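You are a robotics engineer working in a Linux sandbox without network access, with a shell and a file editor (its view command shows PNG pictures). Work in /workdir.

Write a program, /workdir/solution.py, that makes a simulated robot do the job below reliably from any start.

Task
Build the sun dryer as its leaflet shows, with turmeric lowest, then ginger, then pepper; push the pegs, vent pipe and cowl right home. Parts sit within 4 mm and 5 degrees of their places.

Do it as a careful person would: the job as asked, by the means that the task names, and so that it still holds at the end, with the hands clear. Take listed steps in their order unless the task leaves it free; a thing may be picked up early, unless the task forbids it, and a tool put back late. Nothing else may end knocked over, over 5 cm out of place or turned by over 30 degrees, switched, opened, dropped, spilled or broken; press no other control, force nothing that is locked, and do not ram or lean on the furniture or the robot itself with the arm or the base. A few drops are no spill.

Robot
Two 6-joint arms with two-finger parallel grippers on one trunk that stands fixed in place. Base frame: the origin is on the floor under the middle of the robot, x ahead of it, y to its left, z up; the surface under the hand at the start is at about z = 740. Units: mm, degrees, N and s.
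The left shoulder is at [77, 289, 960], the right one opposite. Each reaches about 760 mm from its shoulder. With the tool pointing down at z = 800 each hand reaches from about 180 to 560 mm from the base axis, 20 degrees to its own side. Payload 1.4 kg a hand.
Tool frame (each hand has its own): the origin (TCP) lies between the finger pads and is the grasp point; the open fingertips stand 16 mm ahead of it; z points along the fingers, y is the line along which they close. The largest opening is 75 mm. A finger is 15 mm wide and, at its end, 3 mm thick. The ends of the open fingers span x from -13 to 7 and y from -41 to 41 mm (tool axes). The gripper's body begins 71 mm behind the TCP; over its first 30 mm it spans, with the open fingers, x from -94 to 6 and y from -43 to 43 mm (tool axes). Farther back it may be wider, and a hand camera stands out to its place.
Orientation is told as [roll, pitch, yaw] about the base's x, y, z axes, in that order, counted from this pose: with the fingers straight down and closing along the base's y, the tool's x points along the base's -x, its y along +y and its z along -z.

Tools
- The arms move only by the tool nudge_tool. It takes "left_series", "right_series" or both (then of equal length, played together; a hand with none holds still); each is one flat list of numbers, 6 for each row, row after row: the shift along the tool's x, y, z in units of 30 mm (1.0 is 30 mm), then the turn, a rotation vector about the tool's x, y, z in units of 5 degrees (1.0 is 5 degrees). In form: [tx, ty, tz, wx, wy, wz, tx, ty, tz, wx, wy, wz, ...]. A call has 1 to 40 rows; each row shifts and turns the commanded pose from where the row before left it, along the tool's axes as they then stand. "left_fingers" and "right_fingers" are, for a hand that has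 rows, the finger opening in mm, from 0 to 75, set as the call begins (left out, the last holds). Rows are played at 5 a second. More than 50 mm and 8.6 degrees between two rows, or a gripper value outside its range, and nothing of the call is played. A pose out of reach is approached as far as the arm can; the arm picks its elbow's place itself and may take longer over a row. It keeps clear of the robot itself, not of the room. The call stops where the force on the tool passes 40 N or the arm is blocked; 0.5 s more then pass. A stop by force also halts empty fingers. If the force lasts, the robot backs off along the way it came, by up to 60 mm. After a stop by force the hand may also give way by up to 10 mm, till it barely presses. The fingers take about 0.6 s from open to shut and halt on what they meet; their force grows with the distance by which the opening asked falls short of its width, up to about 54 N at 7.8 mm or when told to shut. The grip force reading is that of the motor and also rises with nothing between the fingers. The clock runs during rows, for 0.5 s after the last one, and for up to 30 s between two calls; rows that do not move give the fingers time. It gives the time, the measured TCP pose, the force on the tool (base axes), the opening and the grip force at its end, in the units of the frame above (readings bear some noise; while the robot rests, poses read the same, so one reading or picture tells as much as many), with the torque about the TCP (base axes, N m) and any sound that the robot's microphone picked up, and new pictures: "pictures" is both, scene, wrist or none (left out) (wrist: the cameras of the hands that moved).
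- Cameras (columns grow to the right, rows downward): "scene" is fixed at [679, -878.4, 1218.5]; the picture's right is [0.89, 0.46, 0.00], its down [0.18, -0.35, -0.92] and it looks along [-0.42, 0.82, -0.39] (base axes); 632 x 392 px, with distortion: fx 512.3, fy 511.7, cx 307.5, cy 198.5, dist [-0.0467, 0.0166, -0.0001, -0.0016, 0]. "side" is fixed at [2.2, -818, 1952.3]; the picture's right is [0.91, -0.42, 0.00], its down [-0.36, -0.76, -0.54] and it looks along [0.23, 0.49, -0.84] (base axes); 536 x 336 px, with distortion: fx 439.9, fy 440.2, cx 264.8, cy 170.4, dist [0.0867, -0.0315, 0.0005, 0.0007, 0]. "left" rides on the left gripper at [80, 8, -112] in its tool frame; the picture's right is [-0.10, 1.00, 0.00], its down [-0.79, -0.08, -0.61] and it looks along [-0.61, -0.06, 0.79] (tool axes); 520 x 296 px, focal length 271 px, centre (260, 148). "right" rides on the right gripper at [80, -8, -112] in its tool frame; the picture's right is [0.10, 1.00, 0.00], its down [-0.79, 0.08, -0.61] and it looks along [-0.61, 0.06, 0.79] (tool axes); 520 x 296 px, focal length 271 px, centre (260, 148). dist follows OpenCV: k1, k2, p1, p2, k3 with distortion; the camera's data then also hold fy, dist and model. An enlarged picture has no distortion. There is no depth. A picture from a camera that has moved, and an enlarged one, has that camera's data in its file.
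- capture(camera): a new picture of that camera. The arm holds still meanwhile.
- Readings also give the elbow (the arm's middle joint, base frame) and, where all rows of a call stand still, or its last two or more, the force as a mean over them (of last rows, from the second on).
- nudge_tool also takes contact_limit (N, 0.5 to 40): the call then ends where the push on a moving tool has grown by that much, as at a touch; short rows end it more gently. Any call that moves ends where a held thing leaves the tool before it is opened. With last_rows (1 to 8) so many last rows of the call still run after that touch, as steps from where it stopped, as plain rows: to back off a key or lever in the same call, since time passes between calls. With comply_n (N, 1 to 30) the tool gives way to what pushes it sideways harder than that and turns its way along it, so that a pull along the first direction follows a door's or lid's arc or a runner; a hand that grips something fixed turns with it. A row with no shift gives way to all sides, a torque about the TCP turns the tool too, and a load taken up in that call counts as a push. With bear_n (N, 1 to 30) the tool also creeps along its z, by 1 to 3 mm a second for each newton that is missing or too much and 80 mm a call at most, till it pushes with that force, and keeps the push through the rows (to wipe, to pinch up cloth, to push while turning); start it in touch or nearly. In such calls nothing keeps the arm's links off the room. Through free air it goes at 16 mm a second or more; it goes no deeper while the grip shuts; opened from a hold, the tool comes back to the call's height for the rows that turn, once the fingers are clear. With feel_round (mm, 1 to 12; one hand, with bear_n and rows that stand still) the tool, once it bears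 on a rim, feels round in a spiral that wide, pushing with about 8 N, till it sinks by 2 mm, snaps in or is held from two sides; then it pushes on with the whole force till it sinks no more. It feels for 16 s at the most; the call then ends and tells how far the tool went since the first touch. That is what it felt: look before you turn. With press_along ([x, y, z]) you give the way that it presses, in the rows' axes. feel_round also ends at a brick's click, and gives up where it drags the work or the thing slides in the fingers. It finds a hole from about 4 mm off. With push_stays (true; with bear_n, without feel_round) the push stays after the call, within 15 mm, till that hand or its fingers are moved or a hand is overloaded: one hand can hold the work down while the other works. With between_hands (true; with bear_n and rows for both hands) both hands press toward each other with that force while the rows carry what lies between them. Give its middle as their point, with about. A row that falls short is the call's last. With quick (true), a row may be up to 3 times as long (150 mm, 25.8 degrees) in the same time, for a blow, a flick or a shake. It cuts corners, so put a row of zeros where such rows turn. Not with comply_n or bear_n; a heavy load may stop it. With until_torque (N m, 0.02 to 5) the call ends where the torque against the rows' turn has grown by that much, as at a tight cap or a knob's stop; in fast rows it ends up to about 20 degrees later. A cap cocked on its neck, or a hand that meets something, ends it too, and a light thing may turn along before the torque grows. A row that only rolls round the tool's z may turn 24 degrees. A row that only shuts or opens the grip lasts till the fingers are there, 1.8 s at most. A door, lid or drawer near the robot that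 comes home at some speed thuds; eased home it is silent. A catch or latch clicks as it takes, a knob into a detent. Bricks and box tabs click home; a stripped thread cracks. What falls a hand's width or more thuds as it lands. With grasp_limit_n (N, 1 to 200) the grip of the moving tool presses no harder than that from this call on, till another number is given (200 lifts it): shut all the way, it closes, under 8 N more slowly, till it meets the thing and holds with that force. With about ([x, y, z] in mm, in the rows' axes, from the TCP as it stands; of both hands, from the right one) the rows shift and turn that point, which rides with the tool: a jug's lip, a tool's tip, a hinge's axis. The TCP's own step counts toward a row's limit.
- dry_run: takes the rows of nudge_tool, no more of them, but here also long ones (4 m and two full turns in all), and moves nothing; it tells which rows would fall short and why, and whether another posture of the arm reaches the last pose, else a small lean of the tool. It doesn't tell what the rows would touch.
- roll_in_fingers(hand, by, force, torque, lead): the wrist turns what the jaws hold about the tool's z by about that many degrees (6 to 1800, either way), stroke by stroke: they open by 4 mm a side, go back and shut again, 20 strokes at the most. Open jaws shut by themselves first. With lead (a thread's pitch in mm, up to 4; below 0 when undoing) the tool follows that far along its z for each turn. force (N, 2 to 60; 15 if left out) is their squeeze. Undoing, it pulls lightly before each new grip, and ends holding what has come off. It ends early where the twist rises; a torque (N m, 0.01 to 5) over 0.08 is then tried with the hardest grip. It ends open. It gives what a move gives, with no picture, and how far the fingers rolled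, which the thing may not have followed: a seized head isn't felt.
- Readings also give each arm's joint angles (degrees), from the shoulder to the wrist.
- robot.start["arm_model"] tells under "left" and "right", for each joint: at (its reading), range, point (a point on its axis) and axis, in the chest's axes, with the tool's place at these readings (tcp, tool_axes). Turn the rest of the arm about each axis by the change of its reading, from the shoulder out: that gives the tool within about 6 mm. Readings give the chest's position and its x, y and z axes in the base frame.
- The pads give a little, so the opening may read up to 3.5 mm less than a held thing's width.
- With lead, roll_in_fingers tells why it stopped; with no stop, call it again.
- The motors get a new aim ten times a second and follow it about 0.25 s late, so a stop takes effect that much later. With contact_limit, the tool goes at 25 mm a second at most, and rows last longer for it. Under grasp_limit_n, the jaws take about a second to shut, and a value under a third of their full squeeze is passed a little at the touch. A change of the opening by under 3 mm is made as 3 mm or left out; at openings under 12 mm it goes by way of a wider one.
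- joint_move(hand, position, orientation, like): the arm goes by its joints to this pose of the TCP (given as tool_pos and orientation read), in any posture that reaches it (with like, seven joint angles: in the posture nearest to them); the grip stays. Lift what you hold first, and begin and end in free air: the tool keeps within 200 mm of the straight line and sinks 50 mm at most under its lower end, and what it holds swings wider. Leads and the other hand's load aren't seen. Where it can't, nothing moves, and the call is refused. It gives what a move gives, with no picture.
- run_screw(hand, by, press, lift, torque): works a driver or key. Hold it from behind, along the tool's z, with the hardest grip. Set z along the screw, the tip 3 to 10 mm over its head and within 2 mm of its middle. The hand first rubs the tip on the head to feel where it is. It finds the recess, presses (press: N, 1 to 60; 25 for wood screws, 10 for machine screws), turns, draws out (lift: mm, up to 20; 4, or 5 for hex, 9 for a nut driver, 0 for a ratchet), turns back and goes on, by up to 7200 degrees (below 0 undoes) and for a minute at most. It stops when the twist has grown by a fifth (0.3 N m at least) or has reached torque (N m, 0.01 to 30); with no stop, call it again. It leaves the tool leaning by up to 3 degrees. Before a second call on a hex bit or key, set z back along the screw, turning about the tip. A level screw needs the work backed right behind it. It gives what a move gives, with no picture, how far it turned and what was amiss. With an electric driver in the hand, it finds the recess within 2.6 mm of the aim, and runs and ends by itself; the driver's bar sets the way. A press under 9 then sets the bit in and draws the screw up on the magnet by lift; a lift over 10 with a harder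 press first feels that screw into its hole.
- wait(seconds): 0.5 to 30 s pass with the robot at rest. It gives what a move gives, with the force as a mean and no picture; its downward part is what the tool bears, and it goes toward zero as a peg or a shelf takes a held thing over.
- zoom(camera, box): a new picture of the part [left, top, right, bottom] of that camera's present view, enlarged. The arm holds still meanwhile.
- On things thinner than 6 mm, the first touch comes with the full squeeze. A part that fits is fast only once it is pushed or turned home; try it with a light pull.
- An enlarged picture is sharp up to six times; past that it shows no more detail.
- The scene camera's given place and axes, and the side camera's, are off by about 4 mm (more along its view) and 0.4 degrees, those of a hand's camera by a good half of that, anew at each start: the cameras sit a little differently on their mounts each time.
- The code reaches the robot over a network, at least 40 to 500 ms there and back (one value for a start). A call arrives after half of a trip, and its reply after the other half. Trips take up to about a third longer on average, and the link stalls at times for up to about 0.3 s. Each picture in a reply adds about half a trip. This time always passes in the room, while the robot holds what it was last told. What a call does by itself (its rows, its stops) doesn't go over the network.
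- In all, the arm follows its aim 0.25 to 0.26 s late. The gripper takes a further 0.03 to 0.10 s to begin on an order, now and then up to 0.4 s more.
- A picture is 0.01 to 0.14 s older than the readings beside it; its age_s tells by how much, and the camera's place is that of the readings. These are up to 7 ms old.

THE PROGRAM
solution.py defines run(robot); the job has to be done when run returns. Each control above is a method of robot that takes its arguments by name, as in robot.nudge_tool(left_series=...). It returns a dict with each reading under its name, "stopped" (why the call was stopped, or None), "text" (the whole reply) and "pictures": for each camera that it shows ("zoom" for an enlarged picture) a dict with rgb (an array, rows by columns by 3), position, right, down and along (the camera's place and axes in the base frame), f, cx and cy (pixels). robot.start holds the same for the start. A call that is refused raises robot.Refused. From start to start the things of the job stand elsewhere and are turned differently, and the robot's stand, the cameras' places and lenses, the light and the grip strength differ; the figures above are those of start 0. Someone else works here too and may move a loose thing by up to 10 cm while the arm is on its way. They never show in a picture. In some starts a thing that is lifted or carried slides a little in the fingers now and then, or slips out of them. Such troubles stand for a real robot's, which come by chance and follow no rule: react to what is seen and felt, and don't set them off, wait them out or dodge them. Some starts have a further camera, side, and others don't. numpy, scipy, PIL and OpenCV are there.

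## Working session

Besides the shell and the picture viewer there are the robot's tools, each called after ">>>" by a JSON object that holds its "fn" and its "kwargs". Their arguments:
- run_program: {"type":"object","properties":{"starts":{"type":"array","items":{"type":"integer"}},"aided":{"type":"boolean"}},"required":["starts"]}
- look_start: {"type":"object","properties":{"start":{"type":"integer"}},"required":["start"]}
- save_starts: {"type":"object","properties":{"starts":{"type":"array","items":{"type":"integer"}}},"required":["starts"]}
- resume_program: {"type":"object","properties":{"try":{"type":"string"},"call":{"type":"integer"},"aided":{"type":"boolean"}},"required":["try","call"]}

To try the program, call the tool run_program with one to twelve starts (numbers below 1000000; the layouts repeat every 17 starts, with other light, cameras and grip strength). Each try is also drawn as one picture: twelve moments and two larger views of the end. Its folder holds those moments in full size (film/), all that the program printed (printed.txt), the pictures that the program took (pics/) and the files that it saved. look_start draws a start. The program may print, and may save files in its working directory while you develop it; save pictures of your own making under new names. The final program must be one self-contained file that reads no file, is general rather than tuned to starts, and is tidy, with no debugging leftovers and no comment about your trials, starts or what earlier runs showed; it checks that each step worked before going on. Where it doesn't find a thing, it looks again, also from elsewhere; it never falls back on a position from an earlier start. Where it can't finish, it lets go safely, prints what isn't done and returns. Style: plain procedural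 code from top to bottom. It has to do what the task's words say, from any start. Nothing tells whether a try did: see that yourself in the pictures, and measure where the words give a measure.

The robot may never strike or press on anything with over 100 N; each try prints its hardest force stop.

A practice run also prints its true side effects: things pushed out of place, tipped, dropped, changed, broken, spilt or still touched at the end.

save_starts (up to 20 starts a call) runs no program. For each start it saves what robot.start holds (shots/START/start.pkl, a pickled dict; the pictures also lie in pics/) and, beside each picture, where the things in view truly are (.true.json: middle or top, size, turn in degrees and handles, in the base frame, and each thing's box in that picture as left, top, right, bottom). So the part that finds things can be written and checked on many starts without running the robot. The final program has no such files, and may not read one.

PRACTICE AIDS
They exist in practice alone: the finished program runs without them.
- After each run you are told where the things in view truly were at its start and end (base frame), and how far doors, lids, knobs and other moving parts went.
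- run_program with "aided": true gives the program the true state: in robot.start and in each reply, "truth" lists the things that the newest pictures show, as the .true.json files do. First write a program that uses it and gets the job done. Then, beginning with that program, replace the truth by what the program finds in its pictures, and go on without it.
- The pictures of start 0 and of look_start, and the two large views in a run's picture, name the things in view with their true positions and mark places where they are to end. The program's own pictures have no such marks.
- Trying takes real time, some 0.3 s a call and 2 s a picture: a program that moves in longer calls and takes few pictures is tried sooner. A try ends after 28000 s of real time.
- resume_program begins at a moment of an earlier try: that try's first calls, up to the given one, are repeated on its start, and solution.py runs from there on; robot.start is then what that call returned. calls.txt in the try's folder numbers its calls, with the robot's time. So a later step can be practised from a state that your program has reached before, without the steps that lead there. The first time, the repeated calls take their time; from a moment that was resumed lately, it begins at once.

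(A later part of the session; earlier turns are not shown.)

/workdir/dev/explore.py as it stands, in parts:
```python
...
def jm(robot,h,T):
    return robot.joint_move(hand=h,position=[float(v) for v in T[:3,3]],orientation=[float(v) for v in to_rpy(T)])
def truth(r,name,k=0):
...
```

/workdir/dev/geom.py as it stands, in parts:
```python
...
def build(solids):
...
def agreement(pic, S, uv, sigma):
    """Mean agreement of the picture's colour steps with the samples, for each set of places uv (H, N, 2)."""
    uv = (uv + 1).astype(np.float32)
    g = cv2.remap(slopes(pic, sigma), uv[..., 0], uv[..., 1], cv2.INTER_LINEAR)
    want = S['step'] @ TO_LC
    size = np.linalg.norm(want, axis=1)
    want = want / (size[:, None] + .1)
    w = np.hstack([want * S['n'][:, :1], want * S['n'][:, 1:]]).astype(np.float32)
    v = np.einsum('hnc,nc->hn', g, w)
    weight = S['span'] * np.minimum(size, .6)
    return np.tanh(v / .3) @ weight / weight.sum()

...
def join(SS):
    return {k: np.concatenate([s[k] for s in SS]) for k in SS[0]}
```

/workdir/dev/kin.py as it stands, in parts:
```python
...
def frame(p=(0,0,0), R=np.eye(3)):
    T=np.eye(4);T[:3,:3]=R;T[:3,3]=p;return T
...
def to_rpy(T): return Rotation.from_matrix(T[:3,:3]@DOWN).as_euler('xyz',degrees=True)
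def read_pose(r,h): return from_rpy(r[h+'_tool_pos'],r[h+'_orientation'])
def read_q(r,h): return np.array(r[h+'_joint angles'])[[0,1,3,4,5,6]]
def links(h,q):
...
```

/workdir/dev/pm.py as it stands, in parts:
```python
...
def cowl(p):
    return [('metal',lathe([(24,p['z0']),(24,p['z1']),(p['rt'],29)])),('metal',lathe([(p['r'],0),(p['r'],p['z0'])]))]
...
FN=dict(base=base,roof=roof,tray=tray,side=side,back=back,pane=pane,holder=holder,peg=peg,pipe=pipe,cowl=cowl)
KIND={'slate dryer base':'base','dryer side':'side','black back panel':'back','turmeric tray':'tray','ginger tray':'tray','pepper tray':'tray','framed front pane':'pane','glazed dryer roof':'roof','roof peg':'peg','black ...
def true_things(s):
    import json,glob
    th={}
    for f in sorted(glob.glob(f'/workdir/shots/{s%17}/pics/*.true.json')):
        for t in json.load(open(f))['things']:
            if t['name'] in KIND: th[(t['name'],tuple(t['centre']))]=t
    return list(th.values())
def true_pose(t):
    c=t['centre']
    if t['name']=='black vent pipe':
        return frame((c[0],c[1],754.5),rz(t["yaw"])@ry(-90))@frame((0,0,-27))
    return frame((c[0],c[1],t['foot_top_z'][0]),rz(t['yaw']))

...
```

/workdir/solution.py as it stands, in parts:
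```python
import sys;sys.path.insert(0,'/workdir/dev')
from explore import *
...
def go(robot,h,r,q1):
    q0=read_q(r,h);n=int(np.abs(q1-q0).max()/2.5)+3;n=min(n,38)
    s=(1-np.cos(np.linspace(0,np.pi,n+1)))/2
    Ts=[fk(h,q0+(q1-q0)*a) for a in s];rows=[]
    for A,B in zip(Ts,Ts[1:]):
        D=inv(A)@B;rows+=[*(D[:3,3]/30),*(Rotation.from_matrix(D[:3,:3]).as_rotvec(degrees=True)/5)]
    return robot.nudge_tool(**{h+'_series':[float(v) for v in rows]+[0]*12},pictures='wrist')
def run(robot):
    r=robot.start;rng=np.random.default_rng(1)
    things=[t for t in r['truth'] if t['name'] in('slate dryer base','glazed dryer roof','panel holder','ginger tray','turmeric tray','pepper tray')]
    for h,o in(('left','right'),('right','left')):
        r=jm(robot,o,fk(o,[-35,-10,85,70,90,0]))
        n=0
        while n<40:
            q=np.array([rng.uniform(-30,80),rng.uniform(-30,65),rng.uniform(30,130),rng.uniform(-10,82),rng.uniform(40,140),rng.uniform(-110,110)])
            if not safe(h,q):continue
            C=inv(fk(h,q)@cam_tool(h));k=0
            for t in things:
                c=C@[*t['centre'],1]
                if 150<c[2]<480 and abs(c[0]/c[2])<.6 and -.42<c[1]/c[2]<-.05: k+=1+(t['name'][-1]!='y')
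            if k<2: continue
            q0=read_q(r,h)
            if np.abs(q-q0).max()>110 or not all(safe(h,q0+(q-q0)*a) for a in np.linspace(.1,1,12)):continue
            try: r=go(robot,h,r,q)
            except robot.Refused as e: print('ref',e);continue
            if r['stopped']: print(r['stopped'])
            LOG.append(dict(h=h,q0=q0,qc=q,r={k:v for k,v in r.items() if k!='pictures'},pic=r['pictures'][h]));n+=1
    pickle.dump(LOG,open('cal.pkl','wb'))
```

```bash
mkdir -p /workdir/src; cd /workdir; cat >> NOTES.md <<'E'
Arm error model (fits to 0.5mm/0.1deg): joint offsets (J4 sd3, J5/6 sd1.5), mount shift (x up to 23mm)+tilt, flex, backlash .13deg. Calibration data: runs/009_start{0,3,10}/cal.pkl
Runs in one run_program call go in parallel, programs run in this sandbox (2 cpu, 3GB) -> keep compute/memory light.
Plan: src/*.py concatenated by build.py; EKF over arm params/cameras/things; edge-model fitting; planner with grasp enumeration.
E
cat > src/10_frames.py <<'E'
"""Builds the sun dryer: sides, back panel, three trays, front pane, roof, pegs, vent pipe and cowl.

Every part has a solid model whose edges are fitted to the pictures. One Kalman filter holds the poses of the
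parts together with the errors of the arms and cameras, so each look also calibrates the robot. For each step the
program searches for a grasp that is reachable and clear both where the part lies and where it goes, carries it
there, looks again, puts it in by feel and checks the result.

Units are mm and degrees. Poses are 4 x 4 matrices; small errors are twists (shift in mm, turn in radians).
"""
import itertools

import cv2
import numpy as np
from scipy.spatial import ConvexHull
from scipy.spatial.transform import Rotation

cv2.setNumThreads(1)

HANDS = ('left', 'right')
OTHER = {'left': 'right', 'right': 'left'}
SIDE = {'left': 1.0, 'right': -1.0}
TABLE = 740.0
RNG = np.random.default_rng(0)
W = {}  # all that is known about the robot and the bench


# ---------------------------------------------------------------- frames

def shift(x=0.0, y=0.0, z=0.0):
    T = np.zeros(np.broadcast(x, y, z).shape + (4, 4)) + np.eye(4)
    T[..., 0, 3], T[..., 1, 3], T[..., 2, 3] = x, y, z
    return T


def turn(axis, degrees):
    i, j = {'x': (1, 2), 'y': (2, 0), 'z': (0, 1)}[axis]
    a = np.radians(degrees)
    T = np.zeros(np.shape(a) + (4, 4)) + np.eye(4)
    T[..., i, i] = T[..., j, j] = np.cos(a)
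    T[..., j, i] = np.sin(a)
    T[..., i, j] = -np.sin(a)
    return T


def inv(T):
    out = np.zeros(T.shape) + np.eye(4)
    out[..., :3, :3] = np.swapaxes(T[..., :3, :3], -1, -2)
    out[..., :3, 3:] = -out[..., :3, :3] @ T[..., :3, 3:]
    return out


def apply(T, points):
    """Points (N, 3) carried by one pose or by a stack of poses."""
    return np.atleast_2d(points) @ np.swapaxes(T[..., :3, :3], -1, -2) + T[..., None, :3, 3]


def from_twist(x):
    x = np.asarray(x, float)
    T = shift(x[..., 0], x[..., 1], x[..., 2])
    T[..., :3, :3] = Rotation.from_rotvec(x[..., 3:]).as_matrix()
    return T


def to_twist(T):
    return np.concatenate([T[..., :3, 3], Rotation.from_matrix(T[..., :3, :3]).as_rotvec()], -1)


def adjoint(T):
    A = np.zeros((6, 6))
    A[:3, :3] = A[3:, 3:] = T[:3, :3]
    A[:3, 3:] = np.cross(T[:3, 3], T[:3, :3].T).T
    return A


def spread(mm, degrees):
    """Covariance of a twist from its standard deviations."""
    return np.diag(np.r_[np.broadcast_to(mm, 3), np.radians(np.broadcast_to(degrees, 3))] ** 2)


def apart(A, B):
    """Distance and angle between two poses."""
    x = to_twist(inv(A) @ B)
    return np.linalg.norm(x[..., :3], axis=-1), np.degrees(np.linalg.norm(x[..., 3:], axis=-1))


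def heading(T):
    return np.degrees(np.arctan2(T[..., 1, 0], T[..., 0, 0]))


def between(A, B, count):
    """Poses on the straight way from A (left out) to B."""
    return A @ from_twist(np.linspace(0, 1, count + 1)[1:, None] * to_twist(inv(A) @ B))


DOWN = turn('y', 180)  # the tool with its fingers straight down


# ---------------------------------------------------------------- arms

JOINT_MIN = np.array([-148.0, -88.0, 2.0, -88.0, 2.0, -118.0])
JOINT_MAX = np.array([173.0, 118.0, 175.0, 88.0, 178.0, 118.0])
UPPER_ARM, FOREARM, ELBOW_RISE, WRIST = 264.0, 245.0, 60.0, 74.0
TOOL_REACH, TOOL_OFFSET, SHOULDER = 166.3, 44.0, 20.0
LINK_MASSES = ((1, 1.5, (0, 0, 140)), (2, 1.0, (120, 0, 55)), (3, 0.45, (60, 0, 30)))
HAND_MASSES = ((4, 0.4, (-44, 0, -150)), (5, 0.7, (-40, 0, -85)))


def nominal_mount(hand):
    return shift(60, 300 * SIDE[hand], 960)


def link_frames(hand, q, mount):
    """Frames of the turret, upper arm, forearm, two wrist links and the tool."""
    s = SIDE[hand]
    turret = mount @ turn('z', -s * q[..., 0])
    upper = turret @ shift(SHOULDER) @ turn('y', q[..., 1])
    fore = upper @ shift(z=UPPER_ARM) @ turn('y', q[..., 2] - 90)
    pitch = fore @ shift(FOREARM, 0, ELBOW_RISE) @ turn('y', q[..., 3])
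    swing = pitch @ shift(WRIST) @ turn('z', s * (q[..., 4] - 90))
    tool = swing @ turn('x', -s * q[..., 5]) @ shift(TOOL_REACH, 0, -TOOL_OFFSET) @ turn('y', 90)
    return turret, upper, fore, pitch, swing, tool


def solve_joints(hand, T, mount):
    """Joint angles for tool poses; nan where a pose is out of reach."""
    s = SIDE[hand]
    T = inv(mount) @ T
    wrist = T[..., :3, 3] - TOOL_OFFSET * T[..., :3, 0] - TOOL_REACH * T[..., :3, 2]
    azimuth = np.degrees(np.arctan2(wrist[..., 1], wrist[..., 0]))
    R = turn('z', -azimuth) @ T
    swing = np.degrees(np.arcsin(np.clip(R[..., 1, 2], -1, 1)))
    pitch = np.degrees(np.arctan2(-R[..., 2, 2], R[..., 0, 2]))
    rest = turn('z', -swing) @ turn('y', -pitch) @ R
    roll = np.degrees(np.arctan2(rest[..., 2, 1], rest[..., 1, 1]))
    out = np.hypot(wrist[..., 0], wrist[..., 1]) - SHOULDER - WRIST * np.cos(np.radians(pitch))
    up = wrist[..., 2] + WRIST * np.sin(np.radians(pitch))
    fore = np.hypot(FOREARM, ELBOW_RISE)
    cosine = (out ** 2 + up ** 2 - UPPER_ARM ** 2 - fore ** 2) / (2 * UPPER_ARM * fore)
    bend = np.where(np.abs(cosine) <= 1, np.arccos(np.clip(cosine, -1, 1)), np.nan)
    lean = np.degrees(np.arctan2(out, up) - np.arctan2(fore * np.sin(bend), UPPER_ARM + fore * np.cos(bend)))
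    elbow = np.degrees(bend + np.arctan2(ELBOW_RISE, FOREARM))
    return np.stack([-s * azimuth, lean, elbow, (pitch - lean - elbow + 270) % 360 - 180, 90 + s * swing, -s * roll], -1)


def joint_axes(hand, frames):
    """A point on each joint's axis, and the axis."""
    s = SIDE[hand]
    turret, upper, fore, pitch, swing, tool = frames
    points = np.array([T[:3, 3] for T in (turret, upper, fore, pitch, swing, swing)])
    return points, np.array([-s * turret[:3, 2], upper[:3, 1], fore[:3, 1], pitch[:3, 1], s * swing[:3, 2], -s * tool[:3, 2]])


def gravity_torques(hand, q, load):
    """Torque of the weights about each joint (N m); load is the held mass and its place in the tool."""
    frames = link_frames(hand, q, np.eye(4))
    points, axes = joint_axes(hand, frames)
    masses = [(k, kg, apply(frames[k], at)[0]) for k, kg, at in LINK_MASSES]
    masses += [(k, kg, apply(frames[5], at)[0]) for k, kg, at in HAND_MASSES + ((5, *load),)]
    torques = np.zeros(6)
    for k, kg, at in masses:
        arm = at - points
        torques[:k + 1] += ((arm[:, 0] * axes[:, 1] - arm[:, 1] * axes[:, 0]) * kg * 9.81e-3)[:k + 1]
    return torques
E
cat > src/20_models.py <<'E'
# ---------------------------------------------------------------- solid models

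COLOURS = {'table': (175, 175, 165), 'slate': (75, 74, 80), 'pine': (215, 172, 115), 'teak': (170, 105, 60),
           'black': (42, 42, 44), 'peg': (95, 48, 42), 'metal': (175, 175, 175), 'hole': (35, 28, 24),
           'spice': (105, 100, 90), 'robot': (50, 48, 46), 'paper': (205, 195, 180)}
MATERIALS = list(COLOURS)
LOG_COLOURS = np.log(np.array(list(COLOURS.values()), float) + 20)


def box(x0, x1, y0, y1, z0, z1):
    return np.array([(x, y, z) for x in (x0, x1) for y in (y0, y1) for z in (z0, z1)], float)


def prism(outline, low, high, axis):
    return np.array([np.insert(np.array(p, float), axis, w) for w in (low, high) for p in outline])


def lathe(*profile):
    angles = np.arange(32) * np.pi / 16
    return np.array([(r * np.cos(a), r * np.sin(a), z) for r, z in profile for a in angles])


def mirrored(solids, axis):
    flip = np.where(np.arange(3) == axis, -1.0, 1.0)
    return solids + [(material, corners * flip) for material, corners in solids]


def make_model(solids, boxes=(), kg=0.0, turns=1):
    """solids are convex (material, corners); boxes stand for them in collision checks.

    turns is the model's symmetry about z: 1, 2, or 0 for a round thing."""
    planes, owner, edges, corners = [], [], [], []
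    for index, (_, points) in enumerate(solids):
        hull = ConvexHull(points)
        face = (np.abs(hull.equations[:, None] - hull.equations).max(2) < 1e-5).argmax(1)
        for triangle, own, neighbours in zip(hull.simplices + len(corners), face, face[hull.neighbors]):
            edges += [np.delete(triangle, k) for k in range(3) if own < neighbours[k]]
        planes += list(hull.equations[np.unique(face)])
        owner += [index] * len(np.unique(face))
        corners += list(points)
    corners = np.array(corners)
    middle = (corners.min(0) + corners.max(0)) / 2
    boxes = np.array(boxes, float).reshape(-1, 3, 2)
    return dict(solids=solids, planes=np.array(planes), owner=np.array(owner), edges=np.array(edges), corners=corners,
                first=np.searchsorted(owner, np.arange(len(solids))), middle=middle, kg=kg, turns=turns,
                materials=np.array([MATERIALS.index(material) for material, _ in solids]),
                radius=np.linalg.norm(corners - middle, axis=1).max(), boxes=boxes)


def base_model():
    end = ('pine', prism([(70.6, 20), (79, 20), (79, 40), (73, 40), (70.6, 36)], 72, 88.5, 0))
    slot = [('pine', prism([(88.5, 20), (98, 20), (98, 40), (90.9, 40), (88.5, 36)], -79, 79, 1)),
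            ('pine', prism([(62, 20), (71.5, 20), (71.5, 36), (69.1, 40), (62, 40)], -48, 48, 1))] + mirrored([end], 1)
    return make_model([('slate', box(-119.5, 119.5, -84.5, 84.5, 0, 19.6))] + mirrored(slot, 0),
                      [(-120, 120, -85, 85, 0, 20), (62, 98, -79, 79, 20, 40), (-98, -62, -79, 79, 20, 40)], 2.0, 2)


def side_model():
    """The board lies about x = 0, with its runners toward +x."""
    solids = [('teak', box(-8, 1, -70, 70, 0, 125)), ('teak', box(1, 8, -54.2, 54.2, 0, 125)),
              ('teak', np.vstack([box(-8, 8, -18, 18, 125, 155.5), box(-5, 5, -15, 15, 159, 160)])),
              ('hole', box(-8.05, 8.05, -4, 4, 140, 148))] + mirrored([('teak', box(1, 8, 61.8, 70, 0, 125))], 1)
    for z in RUNNERS:
        solids.append(('pine', prism([(-52, z - 5), (52, z - 5), (52, z - 3), (46, z), (-46, z), (-52, z - 3)], 8, 18, 0)))
    return make_model(solids, [(-8, 8, -70, 70, 0, 125), (-8, 8, -18, 18, 125, 160), (8, 18, -52, 52, 25, 94)], 0.21)


def panel_model(glazed):
    edge = [(75, 0), (78, 4), (78, 120), (75, 124)]
    if glazed:
        solids = mirrored([('pine', prism(edge + [(66, 124), (66, 0)], -3, 3, 1))], 0)
        solids += [('pine', box(-66, 66, -3, 3, 0, 12)), ('pine', box(-66, 66, -3, 3, 112, 124))]
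    else:
        solids = [('black', prism(edge + [(-x, z) for x, z in edge], -3, 3, 1))]
    return make_model(solids, [(-78, 78, -3, 3, 0, 124)], 0.08, 2)


def tray_model():
    end = ('pine', prism([(62.5, -49), (67.5, -49), (70.5, -42), (70.5, 42), (67.5, 49), (62.5, 49)], 0, 18, 2))
    solids = mirrored([end], 0) + mirrored([('pine', box(-62.5, 62.5, 42.4, 49, 0, 18))], 1)
    return make_model(solids + [('spice', box(-62.5, 62.5, -42.4, 42.4, 0, 3))], [(-70.5, 70.5, -49, 49, 0, 18)], 0.06, 2)


def roof_model():
    end = [('teak', box(88.8, 115, -62, 62, 0, 12)), ('teak', box(62, 71.2, -62, 62, 0, 12))]
    end += mirrored([('teak', box(71.2, 88.8, 18.8, 62, 0, 12))], 1)
    solids = mirrored(end, 0) + mirrored([('teak', box(-115, 115, 62, 80, 0, 12))], 1)
    solids += [('teak', box(-22, 22, -62, 62, 0, 12)), ('metal', lathe((19, 12), (19, 28))),
               ('hole', lathe((14, 27), (14, 28.05)))]
    return make_model(solids, [(-115, 115, -80, 80, 0, 12), (-17, 17, -17, 17, 12, 28)], 0.28, 2)


def peg_model():
    """The axis is x, with the tip toward +x and the underside of the head at x = 0."""
    shaft = np.vstack([box(0, 22, -3.4, 3.4, -3.4, 3.4), box(28, 29, -1.6, 1.6, -1.6, 1.6)])
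    return make_model([('peg', box(-18, 0, -7, 7, -7, 7)), ('peg', shaft)],
                      [(-18, 0, -7, 7, -7, 7), (0, 29, -3.5, 3.5, -3.5, 3.5)], 0.005)


def pipe_model():
    """The axis is z, with the narrow end at z = 0."""
    return make_model([('black', lathe((14.6, 14.6), (14.6, 54))), ('black', lathe((10.2, 0), (11.7, 2), (11.7, 14.6)))],
                      [(-13, 13, -13, 13, 0, 54)], 0.02, 0)


def cowl_model():
    return make_model([('metal', lathe((24, 13), (24, 20.7), (2, 29))), ('metal', lathe((18.5, 0), (18.5, 13)))],
                      [(-21, 21, -21, 21, 13, 25), (-16, 16, -16, 16, 0, 29)], 0.03, 0)


def holder_model():
    solids = [('pine', box(-110, 110, -70, 70, 0, 12))]
    for x, gap in ((-85, 9), (-25, 9), (35, 4), (85, 4)):
        solids += [('pine', box(x + gap, x + gap + 8, -60, 60, 12, 32)), ('pine', box(x - gap - 8, x - gap, -60, 60, 12, 32))]
    return make_model(solids, [(-110, 110, -70, 70, 0, 32)])


def leaflet_model():
    """The foot of its face lies along y, and it leans back toward +x."""
    steps = [(30 * k, 190, -215, 215, 0, 45 * (k + 1)) for k in range(6)]
    return make_model([('paper', prism([(0, 0), (4, 0), (177, 263), (173, 265)], -210, 210, 1))], steps)


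def hand_model(gap):
    g = gap / 2
    blade = np.array([(x, g + y, z) for z, front, thick in ((16, -5, 3), (-37, -45, 20), (-59, -45, 27))
                      for x in (front, 7) for y in (0, thick)], float)
    heel = prism([(-45, -37), (-93, -54), (-93, -59), (-45, -59)], g, g + 27, 1)
    return make_model(mirrored([('robot', blade), ('robot', heel)], 1) + [('robot', box(-96, 8, -50 - g / 2, 50 + g / 2, -90, -59))])


RUNNERS = (30, 62, 94)
MODELS = {'base': base_model(), 'side': side_model(), 'back': panel_model(False), 'pane': panel_model(True),
          'tray': tray_model(), 'roof': roof_model(), 'peg': peg_model(), 'pipe': pipe_model(), 'cowl': cowl_model(),
          'holder': holder_model(), 'leaflet': leaflet_model()}
TRAYS = ('turmeric', 'ginger', 'pepper')
KIND = {'base': 'base', 'holder': 'holder', 'leaflet': 'leaflet', 'side 1': 'side', 'side 2': 'side', 'back': 'back',
        'pane': 'pane', 'turmeric': 'tray', 'ginger': 'tray', 'pepper': 'tray', 'roof': 'roof', 'peg 1': 'peg',
        'peg 2': 'peg', 'pipe': 'pipe', 'cowl': 'cowl', 'rack': 'rack'}
IN_HOLDER = {'side 1': shift(-85, 0, 12), 'side 2': shift(-25, 0, 12) @ turn('z', 180),
             'back': shift(35, 0, 12) @ turn('z', 90), 'pane': shift(85, 0, 12) @ turn('z', 90)}
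MODELS['rack'] = make_model(MODELS['holder']['solids'] + [
    (material, apply(T, corners)) for name, T in IN_HOLDER.items() for material, corners in MODELS[KIND[name]]['solids']])
LYING = {'peg': shift(-5.5, 0, 7), 'pipe': shift(27, 0, 14.6) @ turn('y', -90)}  # rest poses, where not upright


def model_of(name):
    return MODELS[KIND[name]]
E
cat > src/30_filter.py <<'E'
# ---------------------------------------------------------------- the filter

# An arm's errors: six joint offsets, the give of joints 2 to 6 (degrees per N m), and two backlash widths.
ARM_MEAN = np.array([0, 0, 0, 0, 0, 0, 0.04, 0.02, 0.31, 0.47, 0.47, 0.13, 0.12])
ARM_SPREAD = np.array([0.5, 0.5, 0.5, 3.5, 2.0, 2.0, 0.02, 0.04, 0.08, 0.15, 0.2, 0.03, 0.03])
TOOL_SLACK = spread(0.3, 0.05)


def allocate(count):
    start = len(W['x'])
    W['x'] = np.r_[W['x'], np.zeros(count)]
    W['P'] = np.pad(W['P'], (0, count))
    return slice(start, start + count)


def put(name, parent, pose, cov):
    """Starts the estimate of a frame afresh: its pose in its parent and the covariance in its own axes."""
    at = W['nodes'][name]['at'] if name in W['nodes'] else allocate(6)
    W['nodes'][name] = dict(parent=parent, pose=pose, at=at)
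    W['x'][at] = W['P'][at] = W['P'][:, at] = 0
    W['P'][at, at] = cov


def loosen(name, cov):
    at = W['nodes'][name]['at']
    W['P'][at, at] += cov


def level_spread(name, pose, mm, degrees):
    """Covariance, in its own axes, of a thing that may have slid and turned on a level surface."""
    A = adjoint(pose)
    A[:3, 3:] = 0
    cov = A.T @ spread((mm, mm, 0.15), (0.08, 0.08, degrees)) @ A
    return without_spin(name, cov)


def without_spin(name, cov):
    if model_of(name)['turns'] == 0:
        cov = cov.copy()
        cov[5] = cov[:, 5] = 0
        cov[5, 5] = 1e-8
    return cov


def start_filter(start):
    W.update(x=np.zeros(0), P=np.zeros((0, 0)), nodes={}, arms={}, things=[], held=dict.fromkeys(HANDS), state={})
    for hand in HANDS:
        W['arms'][hand] = allocate(len(ARM_MEAN))
        W['x'][W['arms'][hand]] = ARM_MEAN
        put('mount ' + hand, None, nominal_mount(hand) @ turn('y', -0.6), np.eye(6))
        put(hand, 'arm', np.eye(4), TOOL_SLACK)
    take_readings(start)
    W['cameras'] = {}
    for camera, picture in start['pictures'].items():
        pose = shift(*picture['position'])
        pose[:3, :3] = Rotation.from_matrix(np.transpose([picture['right'], picture['down'], picture['along']])).as_matrix()
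        if camera in HANDS:
            put('eye ' + camera, camera, inv(W['state'][camera]['read']) @ pose, np.eye(6))
        else:
            put('eye ' + camera, None, pose, np.eye(6))
        W['cameras'][camera] = dict(f=picture['f'], cx=picture['cx'], cy=picture['cy'], size=picture['rgb'].shape[1::-1])
    forget_calibration()


def forget_calibration():
    """Keeps the estimates of the robot's errors but gives them their full uncertainty."""
    blocks = [(W['arms'][hand], np.diag(ARM_SPREAD ** 2)) for hand in HANDS]
    blocks += [(W['nodes']['mount ' + hand]['at'], spread((15, 5, 5), (0.3, 0.45, 0.05))) for hand in HANDS]
    blocks += [(W['nodes']['eye ' + camera]['at'], spread((1.5, 1.5, 2.5), 0.2) if camera in HANDS else spread((4, 4, 7), 0.4))
               for camera in W['cameras']]
    for at, cov in blocks:
        W['P'][at] = W['P'][:, at] = 0
        W['P'][at, at] = cov


def take_readings(reply):
    for hand in HANDS:
        if hand + '_tool_pos' not in reply:
            continue
        roll, pitch, yaw = reply[hand + '_orientation']
        read = shift(*reply[hand + '_tool_pos']) @ turn('z', yaw) @ turn('y', pitch) @ turn('x', roll) @ DOWN
        coarse = np.delete(reply[hand + '_joint angles'], 2)
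        q = solve_joints(hand, read, nominal_mount(hand))
        if not np.abs(q - coarse).max() < 1:
            q = coarse
        old = W['state'].get(hand, dict(q=q, play=0.0))
        set_state(hand, dict(read=read, q=q, play=turret_play(old, q), gap=reply[hand + '_finger_gap'],
                             force=np.array(reply[hand + '_ft_force'])))


def turret_play(state, q):
    """Where the first joint stands in its backlash, from -1 to 1, after a move to q."""
    return np.clip(state['play'] - (q[0] - state['q'][0]) / ARM_MEAN[11], -1, 1)


def set_state(hand, state):
    if hand in W['state'] and np.abs(state['q'] - W['state'][hand]['q']).max() > 3:
        put(hand, 'arm', np.eye(4), TOOL_SLACK)
    elif hand in W['state'] and np.abs(state['q'] - W['state'][hand]['q']).max() > 0.2:
        loosen(hand, TOOL_SLACK / 4)
    W['state'][hand] = state


def error_terms(hand, q, play):
    """The matrix that turns an arm's error figures into the errors of its six joints."""
    name = W['held'][hand]
    load = (model_of(name)['kg'], apply(W['nodes'][name]['pose'], model_of(name)['middle'])[0]) if name else (0.0, (0, 0, 0))
    torques = gravity_torques(hand, q, load)
    return np.column_stack([np.eye(6), np.diag(torques)[:, 1:], np.eye(6)[0] * play, np.tanh(torques / 0.05)])


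def true_joints(hand):
    state = W['state'][hand]
    return state['q'] + error_terms(hand, state['q'], state['play']) @ W['x'][W['arms'][hand]]


def locate(name):
    """A frame's pose, and how its twist in the world depends on the filter's state."""
    node = W['nodes'][name]
    if node['parent'] is None:
        T, J = np.eye(4), np.zeros((6, len(W['x'])))
    elif node['parent'] == 'arm':
        state = W['state'][name]
        if 'terms' not in state or state['load'] != W['held'][name]:
            state.update(terms=error_terms(name, state['q'], state['play']), load=W['held'][name])
        mount, J = locate('mount ' + name)
        frames = link_frames(name, state['q'] + state['terms'] @ W['x'][W['arms'][name]], mount)
        points, axes = joint_axes(name, frames)
        J[:, W['arms'][name]] = np.radians(np.hstack([np.cross(points, axes), axes]).T) @ state['terms']
        T = frames[5]
    else:
        T, J = locate(node['parent'])
    T = T @ node['pose'] @ from_twist(W['x'][node['at']])
    J[:, node['at']] += adjoint(T)
    return T, J


def pose(name):
    return locate(name)[0]


def relative(name, frame):
    """Pose of one frame in another, and its derivative in the former's axes."""
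    (A, JA), (B, JB) = locate(name), locate(frame)
    return inv(B) @ A, adjoint(inv(A)) @ (JA - JB)


def doubt(name, frame):
    """Largest standard deviation (mm) of the corners of a thing, as seen from another frame."""
    G = relative(name, frame)[1]
    corners = model_of(name)['corners']
    corners = box(*np.column_stack([corners.min(0), corners.max(0)]).ravel())
    moves = np.array([adjoint(shift(*-corner))[:3] @ G for corner in corners])
    return np.sqrt(np.linalg.eigvalsh(moves @ W['P'] @ np.swapaxes(moves, 1, 2)).max())


def fuse(name, frame, seen, info, pull, floor):
    """Takes in that a thing was seen at a pose in a frame; info and pull are the fit's normal equations there."""
    soften = np.linalg.inv(np.eye(6) + info @ floor)
    info, pull = soften @ info, soften @ pull
    before = W['x'].copy()
    for _ in range(3):
        expected, G = relative(name, frame)
        gain = W['P'] @ G.T @ np.linalg.inv(np.eye(6) + info @ G @ W['P'] @ G.T)
        W['x'] = before + gain @ (info @ (to_twist(inv(expected) @ seen) + G @ (W['x'] - before)) + pull)
    P = W['P'] - gain @ info @ G @ W['P']
    W['P'] = (P + P.T) / 2
E
cat > src/40_vision.py <<'E'
# ---------------------------------------------------------------- fitting models to pictures

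LIGHT_AND_HUE = np.array([[0.33, 0.34, 0.33], [1.0, 0.0, -1.0]], np.float32).T
HAND_MODELS = {}


def make_picture(camera, data):
    """A picture without distortion, with the state of the arms when it was taken."""
    rgb = np.ascontiguousarray(data['rgb'])
    if 'dist' in data:
        K = np.array([[data['f'], 0, data['cx'] - 0.5], [0, data['fy'], data['cy'] - 0.5], [0, 0, 1]])
        square = K.copy()
        square[1, 1] = data['f']
        rgb = cv2.undistort(rgb, K, np.asarray(data['dist'], float), None, square)
    return dict(camera=camera, eye='eye ' + camera, rgb=rgb, f=data['f'], cx=data['cx'], cy=data['cy'],
                size=rgb.shape[1::-1], state=dict(W['state']))


def layer(picture, key):
    """Filtered versions of a picture; only those of the last one used are kept."""
    if W.get('layers', {}).get('of') is not picture:
        smooth = cv2.GaussianBlur(picture['rgb'].astype(np.float32), (0, 0), 0.6)
        W['layers'] = {'of': picture, 'smooth': smooth, 'log': np.log(smooth + 20)}
    layers = W['layers']
    if key not in layers:
        blurred = cv2.GaussianBlur(layers['log'] @ LIGHT_AND_HUE, (0, 0), key)
        slopes = np.dstack([cv2.Sobel(blurred, -1, 1, 0), cv2.Sobel(blurred, -1, 0, 1)]) * (key + 0.4) * 0.31
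        layers[key] = slopes
    return layers[key]


def sample(image, uv, method=cv2.INTER_LINEAR, border=cv2.BORDER_CONSTANT):
    uv = uv.astype(np.float32)
    return cv2.remap(image, uv[..., 0], uv[..., 1], method, borderMode=border)


def project(lens, points):
    return points[..., :2] / np.maximum(points[..., 2:], 1) * lens['f'] + (lens['cx'] - 0.5, lens['cy'] - 0.5)


def rays_through(lens, uv):
    return np.column_stack([(uv - (lens['cx'] - 0.5, lens['cy'] - 0.5)) / lens['f'], np.ones(len(uv))])


def within(lens, uv, margin):
    return (uv > margin).all(-1) & (uv < np.subtract(lens['size'], margin + 1)).all(-1)


def cast(solids, rays, shrink=0.0, faces=True):
    """Depth, material and normal where rays from the origin meet a list of (model, pose)."""
    depth, material, normal = np.full(len(rays), np.inf), np.zeros(len(rays), int), np.zeros((len(rays), 3))
    unit = rays / np.linalg.norm(rays, axis=1)[:, None]
    for model, T in solids:
        middle = apply(T, model['middle'])[0]
        near = np.flatnonzero(middle @ middle - np.maximum(unit @ middle, 0) ** 2 < model['radius'] ** 2)
        if not len(near):
            continue
        normals = model['planes'][:, :3] @ T[:3, :3].T
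        heights = (normals @ T[:3, 3] - model['planes'][:, 3] - shrink).astype(np.float32)
        slopes = rays[near].astype(np.float32) @ normals.T.astype(np.float32) + np.float32(1e-12)
        cuts = heights / slopes
        entries = np.where(slopes < 0, cuts, -np.inf)
        entry = np.maximum.reduceat(entries, model['first'], 1)
        entry[(entry > np.minimum.reduceat(np.where(slopes > 0, cuts, np.inf), model['first'], 1)) | (entry <= 0)] = np.inf
        solid, hit = entry.argmin(1), entry.min(1)
        first = hit < depth[near]
        depth[near[first]] = hit[first]
        if faces:
            material[near[first]] = model['materials'][solid[first]]
            normal[near[first]] = normals[np.where(model['owner'] == solid[first, None], entries[first], -np.inf).argmax(1)]
    return depth, material, normal


def stage(camera, leave_out=()):
    """All that may hide something from a camera, in the camera's frame."""
    to_camera = inv(pose('eye ' + camera))
    solids = [(model_of(name), to_camera @ pose(name)) for name in W['things'] if name not in leave_out]
    solids.append((SLAB_MODEL, to_camera))
    balls = []
    for hand in HANDS:
        gap = round(W['state'][hand]['gap'])
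        if gap not in HAND_MODELS:
            HAND_MODELS[gap] = hand_model(gap)
        solids.append((HAND_MODELS[gap], to_camera @ pose(hand)))
        if hand != camera:
            centres, radii = arm_balls(hand, true_joints(hand))
            balls.append(np.column_stack([apply(to_camera, centres), radii]))
    return dict(solids=solids, balls=np.vstack(balls), up=to_camera[:3, 2], to_camera=to_camera)


def behind_balls(points, balls):
    distance = np.linalg.norm(points, axis=1)
    along = np.clip(points @ balls[:, :3].T / distance[:, None], 0, distance[:, None])
    return ((balls[:, :3] ** 2).sum(1) - 2 * along * (points @ balls[:, :3].T) / distance[:, None] + along ** 2
            < balls[:, 3] ** 2).any(1)


def in_sight(points, solids, balls):
    depth = cast(solids, points / points[:, 2:], 0.04, False)[0]
    return (depth > points[:, 2] - 0.02) & ~behind_balls(points, balls)


def subset(samples, keep):
    return {key: values[keep] for key, values in samples.items()}


def edge_samples(lens, model, T, scene, count=450):
    """Points along those edges of a model that should show, with the step in colour expected across them."""
    corners = apply(T, model['corners'])
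    edges = model['edges'][(corners[model['edges'], 2] > 15).all(1)]
    a, b = project(lens, corners[edges[:, 0]]), project(lens, corners[edges[:, 1]])
    length = np.linalg.norm(b - a, axis=1)
    pitch = np.clip(np.minimum(length, 500).sum() / count / 3, 2.5, 9)
    number = np.where(length > 1, np.clip(np.round(length / pitch), 1, 150), 0).astype(int)
    edge = np.repeat(np.arange(len(edges)), number)
    part = ((np.arange(len(edge)) - np.repeat(np.cumsum(number) - number, number) + 0.5) / number[edge])[:, None]
    points = model['corners'][edges[edge, 0]] * (1 - part) + model['corners'][edges[edge, 1]] * part
    direction = (b - a)[edge] / length[edge, None]
    samples = dict(point=points, uv=project(lens, apply(T, points)), normal=direction[:, ::-1] * (-1, 1),
                   weight=np.minimum(length[edge] / number[edge] / min(pitch, 4), 1))
    samples = subset(samples, within(lens, samples['uv'], 3))
    solids = scene['solids'] + [(model, T)]
    samples = subset(samples, in_sight(apply(T, samples['point']), solids, scene['balls']))
    sides = []
    for offset in (-0.8, 0.8):
        rays = rays_through(lens, samples['uv'] + offset * samples['normal'])
        depth, material, normal = cast(solids, rays)
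        normal[np.isinf(depth)] = scene['up']
        light = 0.55 + 0.45 * np.maximum(normal @ scene['up'], -0.2)
        sides.append((rays * np.minimum(depth, 1e4)[:, None], material, normal, LOG_COLOURS[material] + np.log(light)[:, None]))
    (point0, material0, normal0, colour0), (point1, material1, normal1, colour1) = sides
    samples['step'] = colour1 - colour0
    gap = np.abs(((point1 - point0) * normal0).sum(1))
    samples['worth'] = samples['weight'] * np.clip(np.linalg.norm(samples['step'], axis=1), 0.1, 0.6) / 0.6
    return subset(samples, (material0 != material1) | ((normal0 * normal1).sum(1) < 0.9) | (gap > 4))


def sample_slopes(lens, samples, T):
    """How far each sample moves across its edge (px) for a twist of the model."""
    points, normal = apply(T, samples['point']), samples['normal']
    g = lens['f'] / points[:, 2:] * np.column_stack([normal, -(normal * points[:, :2]).sum(1) / points[:, 2]]) @ T[:3, :3]
    return np.hstack([g, np.cross(samples['point'], g)])


def nearby_edges(picture, samples, reach):
    """For each sample, the offsets of the picture's edges across it and how well each suits the expected step."""
    offsets = np.arange(-reach - 1, reach + 1.01, 0.5)
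    across = samples['uv'][:, None] + offsets[:, None] * samples['normal'][:, None]
    along = (samples['normal'][:, ::-1] * (1, -1))[:, None]
    colours = sum(sample(layer(picture, 'smooth'), across + k * along, cv2.INTER_CUBIC, cv2.BORDER_REPLICATE)
                  for k in (-1.3, 0, 1.3)) / 3
    steps = colours[:, 2:] - colours[:, :-2]
    size = np.linalg.norm(steps, axis=2)
    before, here, after = size[:, :-2], size[:, 1:-1], size[:, 2:]
    place = offsets[2:-2] + 0.25 * (before - after) / np.minimum(before - 2 * here + after, -1e-6)
    steps = (steps / (colours[:, 1:-1] + 20))[:, 1:-1]
    strength, expected = np.linalg.norm(steps, axis=2), np.linalg.norm(samples['step'], axis=1)[:, None]
    likeness = (steps * samples['step'][:, None]).sum(2) / (strength * expected + 1e-6)
    sure = np.clip(expected / 0.5, 0, 1)
    suits = strength ** 2 / (strength ** 2 + (0.03 + 0.06 * sure) ** 2) * (1 - 0.85 * sure * (1 - np.clip(0.3 + likeness, 0, 1)))
    suits *= (here > before) & (here >= after)
    best = np.argsort(-suits, 1)[:, :4]
    return np.take_along_axis(place, best, 1), np.take_along_axis(suits, best, 1)


def agreement(picture, samples, poses, blur):
    """How well the picture's slopes, blurred, agree with the samples, for each of many poses."""
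    slopes = sample(layer(picture, blur), project(picture, apply(poses, samples['point'])))
    expected = samples['step'] @ LIGHT_AND_HUE
    expected /= np.linalg.norm(expected, axis=1)[:, None] + 0.1
    expected = np.hstack([expected * samples['normal'][:, :1], expected * samples['normal'][:, 1:]]).astype(np.float32)
    return np.tanh(np.einsum('hnc,nc->hn', slopes, expected) / 0.3) @ samples['worth'] / samples['worth'].sum()


def search_poses(picture, samples, T, cov):
    """A few poses within the covariance that suit the picture, found from coarse to fine."""
    samples = subset(samples, RNG.permutation(len(samples['uv']))[:200])
    J = sample_slopes(picture, samples, T)
    metric, info = J.T @ J / len(J), np.linalg.inv(cov)
    width = np.sqrt(np.trace(metric @ cov))
    tries = RNG.standard_normal((int(np.clip(60 * width, 300, 1500)), 6)) @ np.linalg.cholesky(cov).T
    tries[0] = 0
    for blur in [b for b in (8, 8, 5, 5, 3, 3, 2, 2, 1.2, 1.2) if b < max(0.6 * width, 1.3)]:
        score = agreement(picture, samples, T @ from_twist(tries), blur) - 0.004 * ((tries @ info) * tries).sum(1)
        tries, best = tries[np.argsort(-score)[:200]], []
        while len(tries) and len(best) < 15:
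            best.append(tries[0])
            tries = tries[(((tries - best[-1]) @ metric) * (tries - best[-1])).sum(1) > blur ** 2 / 2]
        best = np.array(best)
        steps = RNG.standard_normal((300, 6)) @ np.linalg.cholesky(np.linalg.inv(info + 4 * metric / blur ** 2)).T
        tries = np.vstack([best, best[(len(best) * RNG.random(300) ** 2).astype(int)] + steps])
    return T @ from_twist(best[:2])


def refine(picture, samples, T, expected, cov, widths):
    """Moves a pose until its edges lie on the picture's. Gives the pose, the share that matches and the normal equations."""
    samples = dict(samples, uv=project(picture, apply(T, samples['point'])))
    place, suits = nearby_edges(picture, samples, int(2 * widths[0] + 1))
    J, prior, x = sample_slopes(picture, samples, T), np.linalg.inv(cov), np.zeros(6)
    home = prior @ to_twist(inv(T) @ expected)
    for width in widths:
        share = suits * np.exp(-0.5 * ((place - (J @ x)[:, None]) / width) ** 2)
        total = share.sum(1)
        weight = samples['weight'] * total / (total + 0.15) / max(width, 1.0) ** 2
        info, pull = (J.T * weight) @ J, J.T @ (weight * (share * place).sum(1) / (total + 1e-12))
        x = np.linalg.solve(info + prior, pull + home)
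    match = np.minimum(share.max(1) / 0.5, 1) @ samples['worth'] / samples['worth'].sum()
    return dict(pose=T @ from_twist(x), match=match, info=info, pull=pull - info @ x, worth=samples['worth'].sum())


def fit_model(picture, model, T, cov, scene, least=12):
    """The best fit of a model near a pose in the camera, or None where too little of it shows."""
    samples = edge_samples(picture, model, T, scene)
    if samples['worth'].sum() < least:
        return None
    J = sample_slopes(picture, samples, T)
    width = np.sqrt(np.trace(J.T @ J @ cov) / len(J))
    starts = [T] + (list(search_poses(picture, samples, T, cov)) if width > 1.5 else [])
    fits = [refine(picture, samples, start, T, cov, (1.6, 1.4, 1.2, 1.0, 0.9, 0.8)) for start in starts]
    fit = max(fits, key=lambda f: f['match'])
    if np.abs(J @ to_twist(inv(T) @ fit['pose'])).max() > 2.5:
        samples = edge_samples(picture, model, fit['pose'], scene)
        if samples['worth'].sum() < least:
            return None
    return dict(refine(picture, samples, fit['pose'], T, cov, (1.0, 0.8, 0.7, 0.7, 0.7)), width=width)


def fit_thing(picture, name, least=12):
    T, G = relative(name, picture['eye'])
    cov = G @ W['P'] @ G.T + without_spin(name, spread(0.25, 0.05))
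    return fit_model(picture, model_of(name), T, cov, stage(picture['camera'], [name]), least)


def accept(picture, name, fit):
    """Hands a fit to the filter, allowing for the errors of the model itself."""
    T = fit['pose']
    sight = T[:3, :3].T @ T[:3, 3]
    floor = spread(0.15, 0.07)
    floor[:3, :3] += np.outer(sight, sight) * (0.15 / model_of(name)['radius']) ** 2
    fuse(name, picture['eye'], T, fit['info'], fit['pull'], floor)
E
cat > src/60_plan.py <<'E'
# ---------------------------------------------------------------- clearance

SLAB = (-90, 157, -425, 425, 783, 850)  # the robot's own table-like mount
SLAB_MODEL = make_model([('robot', box(*SLAB))], [SLAB])
ARM_BALLS = ((0, [(0, 0, -70, 50), (10, 0, -10, 55)]),
             (1, [(0, 0, z, 38) for z in (60, 110, 160, 210)] + [(0, 0, 264, 52)]),
             (2, [(x, 0, 60, 38) for x in (30, 75, 120, 165, 205)] + [(245, 0, 60, 46)]),
             (3, [(35, 0, 40, 40), (74, 0, 40, 44)]),
             (5, [(-44, 0, -170, 38), (-44, 0, -135, 34), (-44, 0, -105, 36), (-76, 0, -100, 20), (86, 0, -122, 23)]
              + [(x, 0, -123, 13) for x in (-5, 13, 31, 49, 67)]))


def arm_balls(hand, q):
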